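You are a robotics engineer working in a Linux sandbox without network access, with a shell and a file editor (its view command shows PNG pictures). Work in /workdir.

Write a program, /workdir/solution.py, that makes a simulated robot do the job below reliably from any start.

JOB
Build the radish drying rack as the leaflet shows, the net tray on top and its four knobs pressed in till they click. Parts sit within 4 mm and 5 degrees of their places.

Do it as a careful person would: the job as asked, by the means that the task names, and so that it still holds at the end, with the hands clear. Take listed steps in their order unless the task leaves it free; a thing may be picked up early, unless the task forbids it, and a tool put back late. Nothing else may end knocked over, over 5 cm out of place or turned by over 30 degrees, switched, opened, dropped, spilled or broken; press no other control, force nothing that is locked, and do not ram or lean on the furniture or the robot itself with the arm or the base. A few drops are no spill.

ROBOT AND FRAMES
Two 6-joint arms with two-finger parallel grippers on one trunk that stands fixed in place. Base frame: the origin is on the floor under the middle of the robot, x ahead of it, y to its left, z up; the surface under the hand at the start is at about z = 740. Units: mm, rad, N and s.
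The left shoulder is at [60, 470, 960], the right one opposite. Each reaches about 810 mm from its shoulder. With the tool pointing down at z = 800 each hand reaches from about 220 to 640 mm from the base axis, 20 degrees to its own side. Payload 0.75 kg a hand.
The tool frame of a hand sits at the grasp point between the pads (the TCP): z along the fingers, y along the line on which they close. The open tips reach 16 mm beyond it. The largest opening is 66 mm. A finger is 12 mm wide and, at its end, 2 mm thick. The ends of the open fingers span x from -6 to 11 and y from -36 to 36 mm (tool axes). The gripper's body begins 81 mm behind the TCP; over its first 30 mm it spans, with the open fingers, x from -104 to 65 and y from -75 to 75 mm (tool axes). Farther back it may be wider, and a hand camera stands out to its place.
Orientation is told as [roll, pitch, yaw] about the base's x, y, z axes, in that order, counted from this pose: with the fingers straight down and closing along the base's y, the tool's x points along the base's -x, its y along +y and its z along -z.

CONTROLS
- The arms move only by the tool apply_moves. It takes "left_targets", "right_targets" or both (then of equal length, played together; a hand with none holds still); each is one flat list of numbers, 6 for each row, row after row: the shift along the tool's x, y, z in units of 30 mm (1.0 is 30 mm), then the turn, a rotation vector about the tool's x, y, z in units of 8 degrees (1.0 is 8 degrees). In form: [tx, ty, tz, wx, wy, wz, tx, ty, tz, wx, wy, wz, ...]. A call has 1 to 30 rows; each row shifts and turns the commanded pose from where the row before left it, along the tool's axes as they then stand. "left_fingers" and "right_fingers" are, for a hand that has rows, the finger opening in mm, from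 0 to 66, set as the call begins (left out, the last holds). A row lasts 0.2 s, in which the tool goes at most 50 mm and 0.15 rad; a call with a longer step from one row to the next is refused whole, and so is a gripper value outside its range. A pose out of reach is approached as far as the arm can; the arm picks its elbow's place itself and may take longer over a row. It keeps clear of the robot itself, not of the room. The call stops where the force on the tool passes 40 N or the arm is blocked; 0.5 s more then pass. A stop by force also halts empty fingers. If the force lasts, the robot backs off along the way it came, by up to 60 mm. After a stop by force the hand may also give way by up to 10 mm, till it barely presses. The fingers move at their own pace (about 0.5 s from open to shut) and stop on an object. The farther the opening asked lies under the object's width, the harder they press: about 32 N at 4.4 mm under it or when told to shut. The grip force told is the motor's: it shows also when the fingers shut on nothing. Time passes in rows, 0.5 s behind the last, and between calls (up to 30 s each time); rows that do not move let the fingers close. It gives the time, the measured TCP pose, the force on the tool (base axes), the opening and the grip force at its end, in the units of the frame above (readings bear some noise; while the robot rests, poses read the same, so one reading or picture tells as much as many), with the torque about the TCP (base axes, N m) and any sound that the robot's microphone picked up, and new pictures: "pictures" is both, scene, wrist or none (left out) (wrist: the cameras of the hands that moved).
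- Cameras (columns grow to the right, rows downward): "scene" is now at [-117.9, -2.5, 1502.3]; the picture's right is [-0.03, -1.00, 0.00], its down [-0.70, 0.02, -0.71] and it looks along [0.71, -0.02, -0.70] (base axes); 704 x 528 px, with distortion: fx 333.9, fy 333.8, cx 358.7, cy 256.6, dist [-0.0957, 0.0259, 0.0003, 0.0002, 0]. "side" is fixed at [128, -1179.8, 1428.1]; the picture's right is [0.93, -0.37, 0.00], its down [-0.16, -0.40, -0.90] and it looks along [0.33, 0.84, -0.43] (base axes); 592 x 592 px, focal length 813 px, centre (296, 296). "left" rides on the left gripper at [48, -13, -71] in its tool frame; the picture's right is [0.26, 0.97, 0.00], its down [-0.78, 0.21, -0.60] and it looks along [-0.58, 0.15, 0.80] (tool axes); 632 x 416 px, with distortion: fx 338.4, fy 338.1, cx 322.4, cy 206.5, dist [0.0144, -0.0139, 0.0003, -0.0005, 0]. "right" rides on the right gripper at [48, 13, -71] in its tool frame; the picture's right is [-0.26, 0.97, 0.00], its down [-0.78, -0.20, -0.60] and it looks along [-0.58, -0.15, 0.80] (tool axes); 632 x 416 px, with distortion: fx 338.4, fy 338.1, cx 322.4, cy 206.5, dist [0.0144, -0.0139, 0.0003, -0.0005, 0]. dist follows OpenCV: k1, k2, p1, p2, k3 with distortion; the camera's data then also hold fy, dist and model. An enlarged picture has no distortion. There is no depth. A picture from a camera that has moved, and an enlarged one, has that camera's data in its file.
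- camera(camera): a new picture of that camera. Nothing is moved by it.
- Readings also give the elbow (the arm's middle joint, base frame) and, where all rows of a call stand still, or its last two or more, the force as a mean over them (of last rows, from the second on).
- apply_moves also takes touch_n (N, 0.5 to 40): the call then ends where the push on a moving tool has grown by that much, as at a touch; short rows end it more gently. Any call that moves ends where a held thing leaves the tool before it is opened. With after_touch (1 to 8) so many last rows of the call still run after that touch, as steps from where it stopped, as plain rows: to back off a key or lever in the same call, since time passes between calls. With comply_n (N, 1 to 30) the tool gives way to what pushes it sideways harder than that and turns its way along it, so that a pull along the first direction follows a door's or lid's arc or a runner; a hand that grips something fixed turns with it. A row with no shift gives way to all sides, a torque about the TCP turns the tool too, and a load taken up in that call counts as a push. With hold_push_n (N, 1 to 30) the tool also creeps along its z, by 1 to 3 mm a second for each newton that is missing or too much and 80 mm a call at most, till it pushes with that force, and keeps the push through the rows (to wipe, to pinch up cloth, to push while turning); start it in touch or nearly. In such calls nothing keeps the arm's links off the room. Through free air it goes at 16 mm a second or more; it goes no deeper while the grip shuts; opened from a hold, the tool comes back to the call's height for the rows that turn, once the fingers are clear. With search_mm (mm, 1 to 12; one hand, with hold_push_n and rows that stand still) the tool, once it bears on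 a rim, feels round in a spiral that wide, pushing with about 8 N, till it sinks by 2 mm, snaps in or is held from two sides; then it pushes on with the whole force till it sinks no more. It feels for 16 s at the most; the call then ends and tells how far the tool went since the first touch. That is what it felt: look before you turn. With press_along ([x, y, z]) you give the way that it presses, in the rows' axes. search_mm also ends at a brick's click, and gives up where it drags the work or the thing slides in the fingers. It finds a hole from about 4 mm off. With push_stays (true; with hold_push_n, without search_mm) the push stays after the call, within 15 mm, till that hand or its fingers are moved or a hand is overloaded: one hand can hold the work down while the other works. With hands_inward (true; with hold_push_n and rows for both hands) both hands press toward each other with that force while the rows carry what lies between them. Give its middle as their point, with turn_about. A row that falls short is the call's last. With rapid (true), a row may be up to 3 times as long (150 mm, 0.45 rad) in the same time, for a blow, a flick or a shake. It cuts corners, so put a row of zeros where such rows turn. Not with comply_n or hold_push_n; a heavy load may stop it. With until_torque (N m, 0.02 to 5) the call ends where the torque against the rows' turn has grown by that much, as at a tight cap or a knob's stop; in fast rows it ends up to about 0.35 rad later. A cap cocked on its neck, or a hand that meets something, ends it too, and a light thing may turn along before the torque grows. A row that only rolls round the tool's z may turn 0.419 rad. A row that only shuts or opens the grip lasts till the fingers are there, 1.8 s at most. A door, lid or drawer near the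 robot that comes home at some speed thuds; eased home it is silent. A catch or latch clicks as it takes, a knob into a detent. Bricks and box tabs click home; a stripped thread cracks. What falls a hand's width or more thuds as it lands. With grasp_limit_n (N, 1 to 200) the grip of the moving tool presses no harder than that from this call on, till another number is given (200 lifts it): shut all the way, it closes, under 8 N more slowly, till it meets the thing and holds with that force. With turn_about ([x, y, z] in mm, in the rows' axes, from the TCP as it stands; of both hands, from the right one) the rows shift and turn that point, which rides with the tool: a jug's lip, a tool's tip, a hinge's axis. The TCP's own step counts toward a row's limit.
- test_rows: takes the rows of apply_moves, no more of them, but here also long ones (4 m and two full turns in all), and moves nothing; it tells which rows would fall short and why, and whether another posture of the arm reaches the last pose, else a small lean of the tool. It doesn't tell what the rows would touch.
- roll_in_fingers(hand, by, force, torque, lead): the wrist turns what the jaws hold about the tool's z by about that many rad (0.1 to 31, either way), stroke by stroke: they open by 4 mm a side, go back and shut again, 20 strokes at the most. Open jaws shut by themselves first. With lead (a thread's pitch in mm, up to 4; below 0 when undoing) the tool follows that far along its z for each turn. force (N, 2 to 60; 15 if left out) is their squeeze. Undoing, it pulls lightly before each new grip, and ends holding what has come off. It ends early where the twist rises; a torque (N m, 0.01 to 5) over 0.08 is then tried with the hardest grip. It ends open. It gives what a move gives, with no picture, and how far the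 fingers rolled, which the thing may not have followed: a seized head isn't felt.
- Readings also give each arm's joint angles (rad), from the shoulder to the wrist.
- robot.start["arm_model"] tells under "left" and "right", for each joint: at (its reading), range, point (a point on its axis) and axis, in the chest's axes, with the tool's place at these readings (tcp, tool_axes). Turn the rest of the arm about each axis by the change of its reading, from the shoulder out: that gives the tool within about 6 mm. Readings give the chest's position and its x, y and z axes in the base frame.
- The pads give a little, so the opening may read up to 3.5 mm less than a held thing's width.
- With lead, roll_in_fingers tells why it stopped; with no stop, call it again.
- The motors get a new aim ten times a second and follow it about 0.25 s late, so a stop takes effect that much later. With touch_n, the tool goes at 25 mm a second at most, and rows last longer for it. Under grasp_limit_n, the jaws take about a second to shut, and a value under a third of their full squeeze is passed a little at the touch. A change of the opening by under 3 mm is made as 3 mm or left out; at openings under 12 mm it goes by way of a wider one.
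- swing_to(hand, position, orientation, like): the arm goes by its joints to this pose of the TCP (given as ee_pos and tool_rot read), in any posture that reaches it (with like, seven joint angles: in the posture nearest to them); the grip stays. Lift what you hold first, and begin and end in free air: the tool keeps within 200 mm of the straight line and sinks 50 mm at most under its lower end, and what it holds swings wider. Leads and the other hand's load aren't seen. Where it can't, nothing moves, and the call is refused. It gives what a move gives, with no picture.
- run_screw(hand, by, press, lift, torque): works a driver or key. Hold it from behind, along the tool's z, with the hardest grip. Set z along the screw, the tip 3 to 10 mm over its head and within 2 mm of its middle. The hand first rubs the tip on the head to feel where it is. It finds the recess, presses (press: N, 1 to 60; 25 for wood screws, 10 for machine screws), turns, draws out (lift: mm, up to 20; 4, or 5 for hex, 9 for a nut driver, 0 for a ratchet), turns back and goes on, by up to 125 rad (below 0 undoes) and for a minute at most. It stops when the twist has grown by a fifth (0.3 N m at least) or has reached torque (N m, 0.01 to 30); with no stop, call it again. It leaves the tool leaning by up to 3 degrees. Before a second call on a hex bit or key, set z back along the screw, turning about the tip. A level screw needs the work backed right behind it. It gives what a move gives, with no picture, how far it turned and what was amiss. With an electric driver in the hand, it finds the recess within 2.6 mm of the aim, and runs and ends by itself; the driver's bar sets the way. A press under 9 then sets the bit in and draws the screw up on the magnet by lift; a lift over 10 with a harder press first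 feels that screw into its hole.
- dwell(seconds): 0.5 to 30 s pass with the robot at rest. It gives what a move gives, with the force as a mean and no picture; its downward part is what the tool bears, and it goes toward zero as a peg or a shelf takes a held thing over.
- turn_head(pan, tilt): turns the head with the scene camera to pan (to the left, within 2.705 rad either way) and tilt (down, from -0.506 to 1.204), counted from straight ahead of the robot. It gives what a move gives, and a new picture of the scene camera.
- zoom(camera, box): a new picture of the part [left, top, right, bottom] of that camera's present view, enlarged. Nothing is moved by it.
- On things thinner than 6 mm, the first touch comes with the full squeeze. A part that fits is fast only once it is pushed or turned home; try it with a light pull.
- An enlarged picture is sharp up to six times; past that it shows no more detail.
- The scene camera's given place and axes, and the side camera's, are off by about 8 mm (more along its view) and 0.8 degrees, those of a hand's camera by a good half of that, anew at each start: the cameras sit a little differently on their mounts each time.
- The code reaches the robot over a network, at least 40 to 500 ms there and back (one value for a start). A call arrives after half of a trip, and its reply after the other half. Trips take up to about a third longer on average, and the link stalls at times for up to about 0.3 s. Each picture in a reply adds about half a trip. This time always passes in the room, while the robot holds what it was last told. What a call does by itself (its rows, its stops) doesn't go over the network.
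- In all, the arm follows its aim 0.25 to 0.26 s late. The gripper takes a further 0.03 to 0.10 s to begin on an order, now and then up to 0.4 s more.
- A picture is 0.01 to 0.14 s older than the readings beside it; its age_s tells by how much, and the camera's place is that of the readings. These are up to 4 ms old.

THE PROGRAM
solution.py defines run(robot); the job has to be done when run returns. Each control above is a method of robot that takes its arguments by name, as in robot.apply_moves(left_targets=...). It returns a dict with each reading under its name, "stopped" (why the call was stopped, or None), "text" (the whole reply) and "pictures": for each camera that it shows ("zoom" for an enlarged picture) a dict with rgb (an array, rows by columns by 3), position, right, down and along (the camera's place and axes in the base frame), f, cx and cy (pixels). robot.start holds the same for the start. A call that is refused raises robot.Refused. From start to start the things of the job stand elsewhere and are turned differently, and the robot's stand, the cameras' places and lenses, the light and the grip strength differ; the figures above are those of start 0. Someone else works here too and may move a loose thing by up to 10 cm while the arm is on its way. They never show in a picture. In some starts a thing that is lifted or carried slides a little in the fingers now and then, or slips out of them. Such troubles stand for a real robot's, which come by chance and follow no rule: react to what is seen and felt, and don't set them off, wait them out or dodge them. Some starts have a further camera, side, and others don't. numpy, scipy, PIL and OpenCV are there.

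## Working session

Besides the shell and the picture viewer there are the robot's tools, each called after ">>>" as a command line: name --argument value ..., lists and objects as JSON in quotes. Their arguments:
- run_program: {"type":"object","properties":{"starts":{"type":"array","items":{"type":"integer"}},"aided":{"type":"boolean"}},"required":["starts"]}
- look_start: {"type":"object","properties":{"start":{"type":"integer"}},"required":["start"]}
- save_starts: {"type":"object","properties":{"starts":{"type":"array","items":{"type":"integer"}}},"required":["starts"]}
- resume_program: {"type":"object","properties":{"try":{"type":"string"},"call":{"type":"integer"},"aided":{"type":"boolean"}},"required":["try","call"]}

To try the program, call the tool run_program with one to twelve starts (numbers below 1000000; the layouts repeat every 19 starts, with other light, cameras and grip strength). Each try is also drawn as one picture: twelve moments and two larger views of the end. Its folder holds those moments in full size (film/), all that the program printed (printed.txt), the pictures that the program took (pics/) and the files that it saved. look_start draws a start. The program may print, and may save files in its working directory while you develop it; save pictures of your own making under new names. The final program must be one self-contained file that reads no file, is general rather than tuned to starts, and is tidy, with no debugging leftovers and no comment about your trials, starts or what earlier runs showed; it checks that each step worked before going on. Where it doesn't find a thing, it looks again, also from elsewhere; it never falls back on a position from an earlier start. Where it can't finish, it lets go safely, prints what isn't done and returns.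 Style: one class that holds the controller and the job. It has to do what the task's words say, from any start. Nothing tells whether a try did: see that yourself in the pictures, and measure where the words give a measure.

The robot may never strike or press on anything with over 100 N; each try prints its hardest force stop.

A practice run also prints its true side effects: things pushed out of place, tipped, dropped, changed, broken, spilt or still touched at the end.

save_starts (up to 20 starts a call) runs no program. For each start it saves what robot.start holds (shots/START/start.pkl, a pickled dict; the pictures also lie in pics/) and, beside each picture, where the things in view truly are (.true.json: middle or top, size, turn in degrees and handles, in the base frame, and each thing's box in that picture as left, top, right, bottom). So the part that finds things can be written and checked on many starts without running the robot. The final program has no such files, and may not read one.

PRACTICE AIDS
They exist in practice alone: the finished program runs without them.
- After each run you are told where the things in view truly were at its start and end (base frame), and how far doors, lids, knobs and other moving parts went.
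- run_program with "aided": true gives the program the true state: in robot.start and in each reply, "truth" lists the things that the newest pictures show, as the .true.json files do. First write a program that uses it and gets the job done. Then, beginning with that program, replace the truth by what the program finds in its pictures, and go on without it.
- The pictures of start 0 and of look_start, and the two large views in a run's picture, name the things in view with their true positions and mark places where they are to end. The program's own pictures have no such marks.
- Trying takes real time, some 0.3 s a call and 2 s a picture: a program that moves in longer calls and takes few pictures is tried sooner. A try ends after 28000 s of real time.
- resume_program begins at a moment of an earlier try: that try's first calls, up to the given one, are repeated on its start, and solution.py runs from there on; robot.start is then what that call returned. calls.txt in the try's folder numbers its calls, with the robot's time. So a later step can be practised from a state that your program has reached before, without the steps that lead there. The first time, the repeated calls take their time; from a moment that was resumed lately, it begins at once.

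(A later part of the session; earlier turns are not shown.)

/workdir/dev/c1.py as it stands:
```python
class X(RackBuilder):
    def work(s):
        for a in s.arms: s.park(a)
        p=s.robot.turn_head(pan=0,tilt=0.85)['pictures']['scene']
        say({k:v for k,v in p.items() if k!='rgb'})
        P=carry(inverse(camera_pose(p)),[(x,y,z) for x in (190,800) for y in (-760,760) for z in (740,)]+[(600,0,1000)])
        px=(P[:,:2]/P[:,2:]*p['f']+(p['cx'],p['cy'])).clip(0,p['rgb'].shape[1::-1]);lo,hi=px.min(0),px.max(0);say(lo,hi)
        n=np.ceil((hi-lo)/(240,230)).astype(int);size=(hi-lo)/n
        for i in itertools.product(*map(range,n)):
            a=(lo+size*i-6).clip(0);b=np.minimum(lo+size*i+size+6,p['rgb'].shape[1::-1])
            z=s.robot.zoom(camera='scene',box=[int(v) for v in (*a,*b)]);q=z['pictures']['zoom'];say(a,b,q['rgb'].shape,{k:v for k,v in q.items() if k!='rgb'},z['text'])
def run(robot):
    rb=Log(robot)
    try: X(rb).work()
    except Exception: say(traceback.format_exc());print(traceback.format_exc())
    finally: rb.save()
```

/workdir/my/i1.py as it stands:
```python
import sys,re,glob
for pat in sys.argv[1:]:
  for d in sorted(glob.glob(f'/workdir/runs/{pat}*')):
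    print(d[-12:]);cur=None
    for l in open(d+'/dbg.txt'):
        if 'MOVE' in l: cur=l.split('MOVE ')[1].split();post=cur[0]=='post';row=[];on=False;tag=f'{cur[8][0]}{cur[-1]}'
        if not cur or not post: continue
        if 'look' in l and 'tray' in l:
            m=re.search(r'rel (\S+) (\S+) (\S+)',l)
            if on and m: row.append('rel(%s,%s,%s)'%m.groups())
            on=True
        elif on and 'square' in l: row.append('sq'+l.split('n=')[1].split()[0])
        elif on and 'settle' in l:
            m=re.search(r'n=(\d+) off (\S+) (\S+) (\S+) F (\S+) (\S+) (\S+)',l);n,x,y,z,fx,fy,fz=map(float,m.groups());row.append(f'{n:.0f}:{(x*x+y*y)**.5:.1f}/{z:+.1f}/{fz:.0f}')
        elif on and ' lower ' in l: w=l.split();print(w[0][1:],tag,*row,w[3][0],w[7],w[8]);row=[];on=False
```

```bash
cd /workdir; for d in runs/044_*; do echo "== $d"; grep -n -B7 -m1 -E "HEARD thud|!!!" $d/dbg.txt | cut -d- -f2- | cut -c1-175 | tail -7; grep -E "HEARD thud" $d/dbg.txt | tr '\n' ' '; echo; done
```

```text
== runs/044_start80
[162 375s]     settle z=26.0 n=1 off -0.1 0.3 -0.1 F 1.6 -2.3 1.5
[163 376s]     settle z=23.0 n=1 off -0.1 0.3 0.1 F 0.3 -1.8 2.0
[164 377s]     settle z=20.5 n=1 off -0.1 0.1 1.0 F 0.9 -0.9 1.1
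[165 378s]     settle z=19.0 n=1 off 0.5 -0.5 2.1 F -1.7 0.3 7.3
[166 379s]   look l drip tray rel -0.1 0.2 0.5 moved -0.0 0.0 -0.0 a=0.97/159 all=0.97/159  hold -0.5 0.0 0.0 -0.2 -0.0 0.1 a=0.46/100
[166 379s]   lower True -0.0 0.1 0.6 -0.6 -0.4 -0.2
72:[167 380s] HEARD thud
[167 380s] HEARD thud 
== runs/044_start81
[508 936s]     settle z=116.2 n=1 off -0.6 0.4 0.3 F -0.1 0.2 0.9
[509 937s]     settle z=113.2 n=1 off -0.3 0.2 -0.5 F -0.8 0.8 1.1
[510 938s]     settle z=110.7 n=1 off 0.5 -0.6 0.7 F -1.1 2.0 2.3
[511 939s]     settle z=109.2 n=1 off 1.9 -2.2 2.4 F -0.9 1.4 8.8
[512 940s]   look l slatted tray rel 0.9 -1.0 0.1 moved 1.5 -1.5 0.2 a=0.60/157 all=0.73/373  hold -1.7 0.3 0.8 -0.2 -2.9 0.1 a=0.40/65
[512 940s]   lower True 0.1 -0.0 -1.2 0.2 0.8 0.1
305:[513 942s] HEARD thud, thud
[513 942s] HEARD thud, thud [514 943s] HEARD thud, thud, thud 
== runs/044_start82
[317 594s]   look l drip tray rel 1.2 0.1 2.1 moved 0.6 0.8 -0.0 a=0.94/342 all=0.92/1094  hold -0.1 -0.1 -0.0 0.0 -0.2 0.2 a=0.95/224
[319 597s]     settle z=114.0 n=2 off -0.3 0.8 -2.8 F 0.1 -0.8 0.1
[321 599s]     square n=2 off -0.2 -0.1 0.2
[327 604s]     settle z=105.0 n=5 off -0.5 0.6 -0.7 F -0.4 -0.8 -0.7
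[329 605s]   look l drip tray rel -0.2 -0.2 -0.2 moved -0.3 -0.2 0.0 a=0.94/345 all=0.91/1099  hold -0.0 -0.0 0.1 0.1 -0.0 0.1 a=0.94/222
[330 607s]     settle z=105.0 n=1 off 0.3 0.4 -0.3 F 1.4 -1.1 -1.0
168:[333 610s] HEARD thud
[333 610s] HEARD thud 
== runs/044_start83
[401 648s]     settle z=112.6 n=1 off -0.2 0.2 -0.2 F 1.3 -1.4 1.4
[402 649s]     settle z=110.1 n=1 off -0.1 -0.0 -0.0 F -1.3 0.3 2.0
[404 651s]     settle z=108.6 n=2 off 0.2 -0.3 1.5 F -3.1 2.6 4.9
[405 652s]   look l slatted tray rel 0.2 -0.0 0.1 moved 0.3 -0.1 0.1 a=0.91/119 all=0.90/279  hold -0.2 0.0 0.1 -0.1 0.1 0.0 a=0.23/86
[405 652s]   lower True -0.0 -0.1 0.4 0.4 -0.1 -0.4
[408 656s]   look l post rel 0.0 -0.3 -0.7 moved -0.0 -0.3 0.0 a=0.34/38 all=0.84/571 
220:[408 656s] !!! the post is not where it was < look<look<leave<leave<move<move<fill_corner
[472 744s] HEARD thud, thud [473 745s] HEARD thud, thud, thud, thud 
== runs/044_start84

== runs/044_start85
[582 909s]     settle z=113.0 n=1 off -0.5 0.0 0.6 F 0.1 -0.5 1.2
[583 910s]     settle z=110.5 n=1 off 0.3 0.2 0.4 F 0.5 -0.7 1.0
[584 911s]     settle z=109.0 n=1 off 0.8 -0.2 1.5 F -0.6 1.1 6.8
[585 912s]   look l slatted tray rel 0.5 -0.1 0.2 moved 0.5 -0.2 0.1 a=0.87/160 all=0.87/385  hold -0.3 0.0 -0.1 0.1 -0.0 -0.0 a=0.10/91
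[585 912s]   lower True -0.0 0.0 0.4 -0.3 -0.2 -0.1
[588 916s]   look l post rel -0.4 0.1 -1.3 moved -0.3 -0.1 0.1 a=0.31/39 all=0.85/615 
313:[588 916s] !!! the post is not where it was < look<look<leave<leave<move<move<fill_corner

== runs/044_start86
[370 870s]     settle z=26.0 n=3 off -0.8 -0.8 -1.5 F -1.2 -0.9 -0.3
[373 874s]     settle z=23.0 n=3 off -0.4 -0.6 -0.5 F -3.5 -2.9 1.0
[374 876s]     settle z=20.5 n=1 off -0.1 0.1 0.5 F -3.7 -4.1 3.0
[376 878s]     settle z=19.0 n=2 off 1.8 1.8 2.0 F -4.5 -5.8 8.9
[377 879s]   look r drip tray rel 0.1 0.2 0.1 moved 0.3 0.4 0.0 a=0.95/244 all=0.95/244  hold -0.5 0.1 -0.3 0.5 0.5 -0.2 a=0.66/111
[377 879s]   lower False 0.3 0.2 1.3 -1.6 2.1 -0.2
212:[379 883s] HEARD thud
[379 883s] HEARD thud 
== runs/044_start87
[456 755s]     settle z=116.0 n=3 off -0.3 0.1 -1.6 F -1.7 3.6 -0.7
[457 756s]     settle z=113.0 n=1 off 0.1 -0.3 0.3 F -3.0 3.8 -0.8
[458 757s]     settle z=110.5 n=1 off -0.2 -0.1 0.4 F -3.5 3.8 0.0
[460 758s]     settle z=109.0 n=2 off 1.2 -2.0 2.4 F -3.6 4.8 2.9
[461 759s]   look l slatted tray rel 1.1 -1.3 0.4 moved 1.5 -1.7 0.2 a=0.88/163 all=0.83/388  hold 0.0 -0.1 -0.1 -0.1 -0.0 0.0 a=0.07/89
[461 759s]   lower True -0.0 -0.0 -0.1 0.0 -0.0 -0.2
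266:[462 761s] HEARD thud, thud, thud
[462 761s] HEARD thud, thud, thud [463 762s] HEARD thud 
```

```bash
cd /workdir && python my/i1.py 044 2>&1 | sed -E 's/ [0-9]:0\.[0-9]\/[+-][01]\.[0-9]\/-?[0-2]//g' | cut -c1-150; cat dev/rawlib.py; cat my/c1.py
```

```text
/044_start80
131 l18 sq1 rel(0.1,-0.3,0.2) 3:0.4/+0.3/6 3:0.8/-2.0/1 2:0.5/+1.2/5 rel(-0.3,0.1,0.1) T 0.5 0.4
166 l18 2:1.4/-1.6/-0 sq2 rel(0.0,0.2,-0.0) 3:0.7/+1.0/3 1:0.7/+2.1/7 rel(-0.1,0.2,0.5) T -0.6 -0.4
248 l51 2:1.6/-2.0/-0 sq3 rel(-0.2,-0.1,0.0) 3:1.0/+0.1/1 2:1.1/+1.6/1 rel(0.3,-1.5,0.1) T 0.0 0.1
275 l18 sq1 rel(-0.1,0.1,-0.0) 2:0.4/+0.5/4 1:3.0/+3.6/9 F 0.1 0.8
296 l18 sq2 5:1.0/+0.6/-0 rel(0.3,-0.5,0.4) 1:0.4/+1.6/7 rel(0.4,0.2,0.2) F -0.0 -1.2
319 l18 sq2 rel(0.3,-0.1,0.3) 1:1.0/+1.8/2 2:2.5/+1.4/8 rel(1.3,-1.1,-0.0) T -0.1 -0.3
355 r18 2:1.9/-2.5/1 sq1 rel(0.2,0.0,0.0) 3:0.9/-3.4/-1 2:1.6/+1.5/5 rel(0.4,-0.1,0.1) F -0.7 0.9
386 r18 2:1.6/+0.6/-0 sq2 5:1.4/-0.8/1 rel(-0.3,-0.4,-0.2) 3:1.7/+2.2/0 2:0.5/+1.2/6 rel(0.5,-0.0,-0.2) T -0.2 0.7
414 r18 sq0 rel(-0.0,0.7,0.6) 2:1.3/+1.8/1 rel(0.9,0.7,0.7) F -0.9 0.9
425 r18 2:1.8/+2.5/0 sq1 rel(0.1,-0.4,-0.1) 1:0.8/+1.0/7 F 0.4 -0.7
451 r18 2:0.7/-2.1/-1 sq2 rel(0.0,0.3,-0.0) 3:1.3/-0.4/0 1:0.6/+1.3/8 rel(-1.0,-1.2,-0.2) T -0.5 0.1
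542 l18 2:1.6/+0.7/-2 sq4 rel(0.3,-0.1,-0.2) rel(0.1,0.0,0.2) F -0.3 1.2
563 l18 sq2 rel(0.5,-0.5,0.1) 2:0.5/+1.2/5 rel(0.0,0.2,0.1) F 0.0 -1.1
591 l18 sq2 rel(0.6,-0.3,-0.0) 3:0.5/-2.0/-1 3:1.1/-0.8/-1 rel(0.1,0.3,0.1) T 0.4 0.6
626 r34 sq2 rel(-0.2,0.0,0.1) 2:0.5/+0.9/5 rel(-0.1,0.2,-0.2) T 0.2 0.1
661 r34 sq2 rel(0.3,0.6,0.3) 3:1.4/-0.2/-1 2:1.5/+1.6/5 rel(-0.3,-0.2,0.6) T 0.3 -0.0
/044_start81
185 l10 sq0 rel(0.9,-0.0,1.9) 3:1.2/+0.4/1 1:0.4/+0.3/3 2:0.3/+1.6/8 rel(0.0,0.1,0.1) T 0.3 0.2
212 l10 sq0 rel(0.4,0.0,0.4) 1:0.2/+0.1/4 1:0.3/+1.6/7 rel(-0.0,-0.1,-0.2) T 0.5 -0.2
242 r18 2:1.4/-1.9/1 sq1 rel(-0.1,0.0,-0.1) rel(0.2,-0.1,-0.3) F -0.7 1.4
263 r18 sq1 rel(0.4,-0.1,-0.1) 1:0.4/+0.1/3 rel(-0.4,-0.5,-0.2) T -0.5 0.6
295 r18 sq2 rel(0.3,0.2,-0.4) 1:0.5/+0.5/4 rel(0.2,-0.0,-0.1) F -0.5 1.5
313 r18 sq1 rel(0.3,-0.3,-0.7) 1:0.4/+0.6/6 rel(0.1,-0.8,-0.1) T -0.1 0.8
394 l18 2:0.4/+2.1/-1 sq0 rel(0.4,-0.3,0.4) 1:0.2/-0.4/4 2:0.5/+1.1/5 rel(0.3,-0.1,-0.2) F -0.0 -0.9
412 l18 sq0 rel(0.1,0.1,-0.4) 2:0.2/+1.3/3 rel(0.2,0.1,-0.2) F -0.5 -1.1
434 l18 sq1 rel(0.6,-0.5,0.2) 2:0.1/+1.1/6 rel(0.5,-0.2,-0.2) T 0.1 0.1
471 l18 2:1.2/-4.3/0 sq1 rel(0.0,-0.3,0.4) 2:0.6/+0.8/3 2:2.5/+1.5/11 rel(0.9,-1.0,-0.5) F -0.9 -3.9
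481 l18 sq0 rel(0.3,-0.5,0.8) F -0.1 -1.3
493 l18 0:0.6/+3.6/-2 sq2 rel(0.1,0.0,0.1) 2:1.7/+2.4/13 F -0.2 -1.0
512 l18 sq1 rel(-0.1,-0.1,0.3) 1:2.9/+2.4/9 rel(0.9,-1.0,0.1) T 0.2 0.8
563 r34 sq3 rel(-0.2,0.2,0.0) rel(-0.3,-0.2,0.0) T -0.2 0.8
595 r18 sq1 rel(0.4,0.2,0.0) 2:0.9/+0.6/7 rel(0.3,0.2,-0.1) T -0.4 0.3
/044_start82
152 l18 sq1 rel(-0.0,-0.0,0.1) 1:1.6/+3.7/7 F -0.1 0.3
185 l18 sq1 5:1.0/-0.2/-0 rel(0.1,0.0,-0.4) 5:1.3/+1.7/-1 1:0.4/+2.0/0 2:1.0/+1.9/2 rel(0.4,-0.6,0.4) T 0.4 0.8
205 l18 2:0.2/+3.7/-0 sq1 rel(-0.3,0.1,-0.2) F 0.6 1.0
227 l18 sq1 rel(0.4,-0.1,0.1) 1:0.4/+0.3/3 2:1.2/+1.8/1 rel(0.4,-0.9,0.4) T 0.2 0.5
259 r18 2:1.8/-2.5/-0 sq1 rel(0.2,-0.0,-0.4) 2:2.1/+1.4/10 rel(0.6,0.1,-0.2) T 0.2 -0.1
294 r18 sq3 rel(0.2,-0.2,-0.0) 2:1.4/+1.5/7 rel(0.1,0.1,0.0) T 0.0 0.2
410 l26 sq2 rel(0.1,0.2,-0.1) 1:1.9/+3.4/2 rel(-0.4,0.2,-0.4) T 0.2 -0.1
443 l26 2:0.5/-2.5/0 sq2 rel(0.2,-0.2,0.0) 1:0.2/-0.4/4 rel(0.4,-0.4,-0.4) T -0.1 -0.1
474 r18 0:0.1/+2.9/-0 sq1 rel(0.5,0.1,0.3) 1:1.6/+1.9/0 1:1.8/+1.7/8 rel(1.4,0.5,-0.2) F 1.0 -0.6
494 r18 sq1 rel(-0.1,0.1,0.1) 1:1.1/+0.8/-0 rel(0.4,-0.0,-0.1) T -0.3 0.4
526 r34 sq1 rel(-0.1,-0.2,0.1) 3:1.2/-0.7/1 2:0.8/+1.0/7 rel(0.2,0.6,0.2) T -0.0 -0.3
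/044_start83
137 l18 sq3 rel(-0.1,0.1,0.5) 3:2.0/-1.0/-1 2:0.4/+1.0/3 rel(0.4,0.3,-0.1) T -0.2 -0.1
159 l18 sq0 rel(0.2,0.3,0.3) F 1.3 0.8
178 l18 sq1 rel(0.3,-0.2,0.6) 1:0.2/-0.1/4 1:0.6/+1.3/7 rel(-0.1,-0.2,0.2) T 0.2 0.1
216 r18 sq0 rel(0.0,-0.0,-0.1) rel(-0.1,-0.4,-0.1) F -0.7 0.8
241 r18 sq2 rel(0.3,0.1,0.4) 2:1.4/+0.7/0 rel(0.6,0.3,-0.3) F -0.1 1.4
257 r18 sq1 rel(0.5,0.1,-0.4) 1:0.2/-0.9/7 0:0.2/+0.6/7 rel(0.1,-0.1,-0.4) T 0.2 0.1
291 r18 sq1 rel(0.2,0.6,0.4) 2:0.8/+1.9/6 rel(0.6,0.5,0.5) T 0.3 0.2
373 l18 sq0 rel(0.5,-0.1,0.2) 1:0.5/+0.7/3 rel(0.1,-0.2,0.0) T 0.6 0.4
405 l18 2:0.6/-2.0/1 sq0 rel(0.0,0.5,-0.1) 2:0.4/+1.5/5 rel(0.2,-0.0,0.1) T 0.4 -0.1
441 r26 sq2 rel(0.2,0.4,0.5) 1:0.2/+0.2/5 rel(-0.3,-0.1,-0.4) T 0.5 0.3
471 r18 0:0.4/+2.5/1 sq0 rel(0.0,0.3,0.3) 1:0.0/+1.0/4 2:1.6/+2.4/7 rel(0.8,0.8,0.2) T 0.3 -0.6
/044_start84
132 l18 2:0.9/-4.1/1 sq1 rel(0.6,-0.0,0.2) 1:0.6/-0.2/3 2:0.1/+1.3/6 rel(-0.1,0.1,-0.1) T -0.2 0.4
154 l18 1:0.6/-3.8/1 sq0 rel(0.3,0.2,0.2) 2:0.6/+0.7/6 F 0.3 0.2
178 l18 sq1 rel(0.2,-0.2,-0.3) 2:1.5/+1.7/9 rel(0.8,-0.4,-0.2) T 0.1 0.7
214 r18 sq2 rel(0.0,0.0,-0.5) 2:0.2/+0.9/6 rel(0.2,-0.4,-0.6) T -0.3 0.2
238 r18 sq1 rel(-0.2,-0.3,-0.4) F -0.3 0.9
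260 r18 2:1.4/-0.5/-0 sq2 rel(-0.2,-0.2,0.0) 1:0.1/+0.0/4 2:1.0/+1.4/7 rel(0.2,-0.2,0.0) T 0.3 0.1
330 l18 sq0 rel(-0.3,-0.2,0.1) 2:0.6/+0.9/5 rel(0.2,-0.0,-0.1) T -0.3 -0.2
361 l18 sq0 rel(0.0,-0.3,-0.3) 1:0.4/+0.1/6 1:0.9/+1.7/7 rel(0.4,-0.2,0.2) T 0.0 0.1
395 r18 2:1.4/-0.7/1 sq0 rel(0.4,0.2,-0.7) 3:1.2/+0.9/-0 2:0.7/+1.1/4 rel(0.2,0.0,-0.2) F 0.7 -0.7
421 r18 sq0 rel(-0.3,0.1,-0.3) 1:1.9/+3.1/2 2:1.1/+0.9/6 rel(0.3,0.0,-0.2) T -0.0 0.2
451 r34 0:0.6/+2.0/-1 sq0 rel(0.3,0.4,-0.0) 2:0.7/+0.3/4 1:0.2/-0.2/3 2:1.0/+1.0/5 rel(-0.1,0.2,-0.1) T -0.0 0.1
/044_start85
228 l18 2:1.2/-5.2/-2 sq1 rel(0.1,-0.3,-0.4) F 0.5 1.2
254 l18 sq2 rel(0.3,0.5,-0.2) 1:1.5/+2.5/1 2:1.3/+1.0/7 rel(0.8,-0.3,-0.5) T -0.1 0.2
289 l18 2:2.0/+4.6/-1 sq1 rel(1.2,-0.5,0.7) 3:1.3/-0.8/-2 2:1.6/+1.9/1 rel(0.7,-0.8,0.5) F 0.0 1.4
313 l18 sq2 rel(0.3,-0.2,0.3) 2:1.2/+1.7/0 rel(0.7,-0.6,0.3) F 0.2 1.0
340 l18 sq0 rel(-0.1,0.2,0.3) 2:0.3/+0.9/7 rel(-0.2,0.1,-0.1) T -0.1 -0.3
377 r18 2:2.6/+1.7/-0 sq1 rel(-0.1,0.0,0.2) 3:1.8/+2.2/3 1:0.4/+0.7/8 rel(0.2,-0.5,-0.5) F -1.4 1.6
399 r18 sq2 rel(0.3,0.4,-0.0) 5:1.6/-1.5/0 2:2.4/+3.8/7 F 0.4 -0.0
418 r18 sq0 rel(0.2,0.1,0.1) 1:0.4/+1.0/8 rel(-0.0,-0.1,-0.1) T 0.2 -0.2
451 r18 2:1.0/+0.2/-0 sq2 rel(0.2,-0.1,-0.0) 2:2.0/+1.6/7 rel(0.5,1.0,0.4) F -0.6 1.2
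479 r18 sq2 rel(0.1,-0.0,-0.2) 1:0.5/+0.1/60 rel(-0.6,-0.8,0.0) T -0.0 0.3
556 l18 2:1.2/+1.0/-0 sq0 rel(0.3,0.1,-0.0) 2:0.4/+0.8/6 rel(0.0,0.1,-0.2) T 0.2 0.1
585 l18 2:1.3/-3.3/1 sq1 rel(-0.1,-0.1,0.5) 1:0.8/+1.5/7 rel(0.5,-0.1,0.2) T -0.3 -0.2
628 r18 2:1.4/-2.0/-2 sq2 5:0.9/+3.0/-1 rel(0.0,0.0,-0.1) 5:0.4/-2.6/-0 3:2.3/+5.4/-0 F -0.1 0.2
651 r18 sq2 rel(0.0,-0.0,-0.3) 2:0.4/+0.4/4 1:0.2/-0.6/5 1:0.4/+0.8/8 rel(-0.0,-0.1,-0.2) T -0.3 0.1
684 r18 2:1.1/+0.6/-1 sq1 rel(0.6,0.1,0.5) 2:0.2/+0.3/4 2:0.8/+1.5/7 rel(0.5,0.7,-0.3) T -0.6 0.5
/044_start86
221 l18 0:0.3/-2.8/1 sq2 rel(0.8,-0.6,1.2) 1:1.7/+0.7/2 2:1.9/+2.1/3 rel(0.8,-0.5,0.4) T -0.3 -0.2
248 l18 sq0 rel(0.4,-0.1,0.6) 1:0.4/+0.7/4 1:1.3/+2.3/9 rel(0.1,-0.4,0.7) F 0.7 0.6
260 l18 1:0.4/+2.3/-2 sq0 rel(-0.2,-0.1,0.5) 1:1.5/+1.6/7 F -0.6 -1.1
276 l18 sq1 rel(0.1,-0.3,1.0) 1:0.4/+0.8/5 rel(0.2,0.2,-0.1) T 0.2 0.1
313 r18 sq0 rel(-0.4,0.5,0.3) 1:0.3/+2.1/1 2:1.7/+1.7/5 rel(0.4,-0.1,0.1) F -1.5 2.0
323 r18 sq0 rel(0.1,-0.1,0.7) F 0.1 -1.1
338 r18 sq0 rel(-0.0,0.1,0.1) 2:0.3/+1.0/5 rel(-0.1,0.0,-0.0) T -0.0 0.6
377 r18 2:2.0/+4.4/0 sq1 rel(-0.0,0.2,0.5) 3:0.6/+1.2/6 3:1.1/-1.5/-0 1:0.1/+0.5/3 2:2.5/+2.0/9 rel(0.1,0.2,0.1) F -1.6 2.1
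409 r18 sq1 5:1.1/-0.4/-1 rel(0.2,0.0,0.6) 5:0.6/-2.0/0 3:0.9/+0.9/6 2:1.4/+2.0/1 rel(0.2,-0.2,0.3) F -1.2 1.9
420 r18 sq1 rel(-0.1,-0.1,-0.1) F -0.5 1.6
439 r18 sq1 rel(0.2,0.1,0.3) 1:1.0/+1.3/12 rel(0.4,0.3,-0.0) T 0.2 0.6
581 l18 2:0.6/-2.6/1 sq0 rel(-0.5,-0.7,-0.3) 3:1.9/+1.7/6 2:0.5/+2.7/6 rel(-0.2,0.1,0.3) F 1.2 0.5
600 l18 sq0 rel(0.5,0.3,0.2) 2:2.2/+2.8/7 rel(1.0,-0.4,0.4) T -0.2 -0.9
637 l26 2:1.3/-0.7/0 sq1 rel(0.1,-0.0,0.2) 2:1.3/+1.4/6 rel(0.3,-0.2,0.1) T 0.2 0.5
673 r18 2:1.6/-5.2/0 sq1 rel(-0.0,0.1,0.7) 3:1.1/+0.8/1 2:1.3/+1.1/4 rel(-0.1,-0.4,0.2) F -0.8 1.2
695 r18 2:0.7/+2.4/-1 sq2 rel(0.0,-0.1,0.9) 2:1.9/+1.1/1 rel(0.5,0.4,0.4) T -0.5 0.2
722 r18 sq2 rel(-0.1,-0.2,0.1) F -0.4 0.8
730 r18 1:0.5/+2.7/-1 sq0 rel(-0.2,0.1,0.7) F 0.2 -1.2
748 r18 sq0 rel(0.6,0.3,1.2) 2:0.8/+1.3/4 rel(0.4,0.2,-0.0) T -0.6 0.1
/044_start87
159 r26 2:1.1/-2.4/-1 sq0 rel(-0.2,0.0,0.2) F -0.6 0.9
167 r26 sq0 rel(-0.2,-0.4,0.4) F 0.6 -1.1
183 r26 sq0 rel(-0.6,0.1,-0.1) 1:0.7/+1.0/7 rel(-0.1,-0.0,0.1) F -1.0 0.9
208 r26 sq0 rel(0.0,0.5,0.6) 2:1.1/+1.1/-0 rel(0.6,0.1,-0.3) F -1.1 0.4
222 r26 sq0 rel(0.1,0.3,0.2) 1:0.9/-0.6/4 1:0.6/+0.8/5 rel(-0.3,-0.6,0.1) T 0.0 -0.2
256 l18 2:1.3/-2.6/0 sq0 rel(0.4,0.2,0.4) 1:1.5/+1.4/1 2:1.8/+1.5/5 rel(0.8,-1.6,0.1) T 0.2 0.8
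292 r10 sq1 rel(0.2,-0.1,-0.1) 1:0.7/+1.0/8 rel(0.0,0.1,0.2) T 0.1 0.6
318 r10 sq0 rel(-0.5,-0.6,-0.0) 2:2.2/+1.2/6 rel(1.3,1.2,0.2) F -0.3 1.0
325 r10 sq0 rel(0.2,-0.0,0.0) F 0.5 -1.1
343 r10 sq0 rel(0.2,0.2,0.4) 3:1.1/+0.3/-2 1:0.9/+1.1/7 rel(-0.2,-0.1,0.0) T 0.1 0.0
430 l34 sq0 rel(-0.3,0.4,0.0) 2:1.3/+1.2/5 rel(0.6,-0.3,0.1) T 0.1 0.7
461 l18 sq0 rel(0.0,0.0,-0.2) 2:2.3/+2.4/3 rel(1.1,-1.3,0.4) T 0.0 -0.0
508 r26 2:1.1/-0.0/-1 sq2 rel(0.4,-0.4,0.4) rel(-0.9,-0.3,-0.1) T 0.4 -0.1
546 r18 2:1.0/-7.9/0 sq2 rel(0.3,-0.2,0.3) 1:0.4/-0.4/3 2:1.5/+1.2/8 rel(0.1,0.6,0.3) T -0.3 0.0
import numpy as np,cv2
from scipy.spatial.transform import Rotation
class Raw:
    def __init__(s,robot,h): s.robot=robot;s.h=h;s.r=robot.start;s.show('start')
    def show(s,tag):
        r,h=s.r,s.h;print(tag,r[h+'_ee_pos'],np.degrees(r[h+'_tool_rot']).round(1),'F',r[h+'_ft_force'],'w',r[h+'_gripper_width'],r[h+'_gripper_force'],r.get('heard') or '')
    def R(s): return Rotation.from_euler('xyz',s.r[s.h+'_tool_rot']).as_matrix()@np.diag([-1,1,-1])
    def go(s,d=(0,0,0),n=1,w=None,tag='',**k):
        row=list(s.R().T@np.array(d,float)/30/n)+[0,0,0]
        if w is not None: k[s.h+'_fingers']=w
        s.r=s.robot.apply_moves(**{s.h+'_targets':row*n},**k);s.show(tag or f'{d} {w}')
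import sys,pickle,glob,numpy as np
np.set_printoptions(precision=2,suppress=True,linewidth=200)
D=glob.glob(f'/workdir/runs/{sys.argv[1]}*')[0];log=pickle.load(open(D+'/log.pkl','rb'))
for n in range(int(sys.argv[2]),int(sys.argv[3])+1):
    name,k,r=log[n];h='left' if 'left_targets' in k else 'right'
    if name!='apply_moves': print(n,name);continue
    t=np.array(k[h+'_targets']).reshape(-1,6)
    print(n,h[0],len(t),'d',(t[:,:3].sum(0)*30),'f',k.get(h+'_fingers'),'| t',r['t'],'pos',r[h+'_ee_pos'],np.degrees(r[h+'_tool_rot']).round(1),'F',r[h+'_ft_force'],'T',r[h+'_torque'],'w',r[h+'_gripper_width'],r.get('heard') or '',r['stopped'] or '')
```

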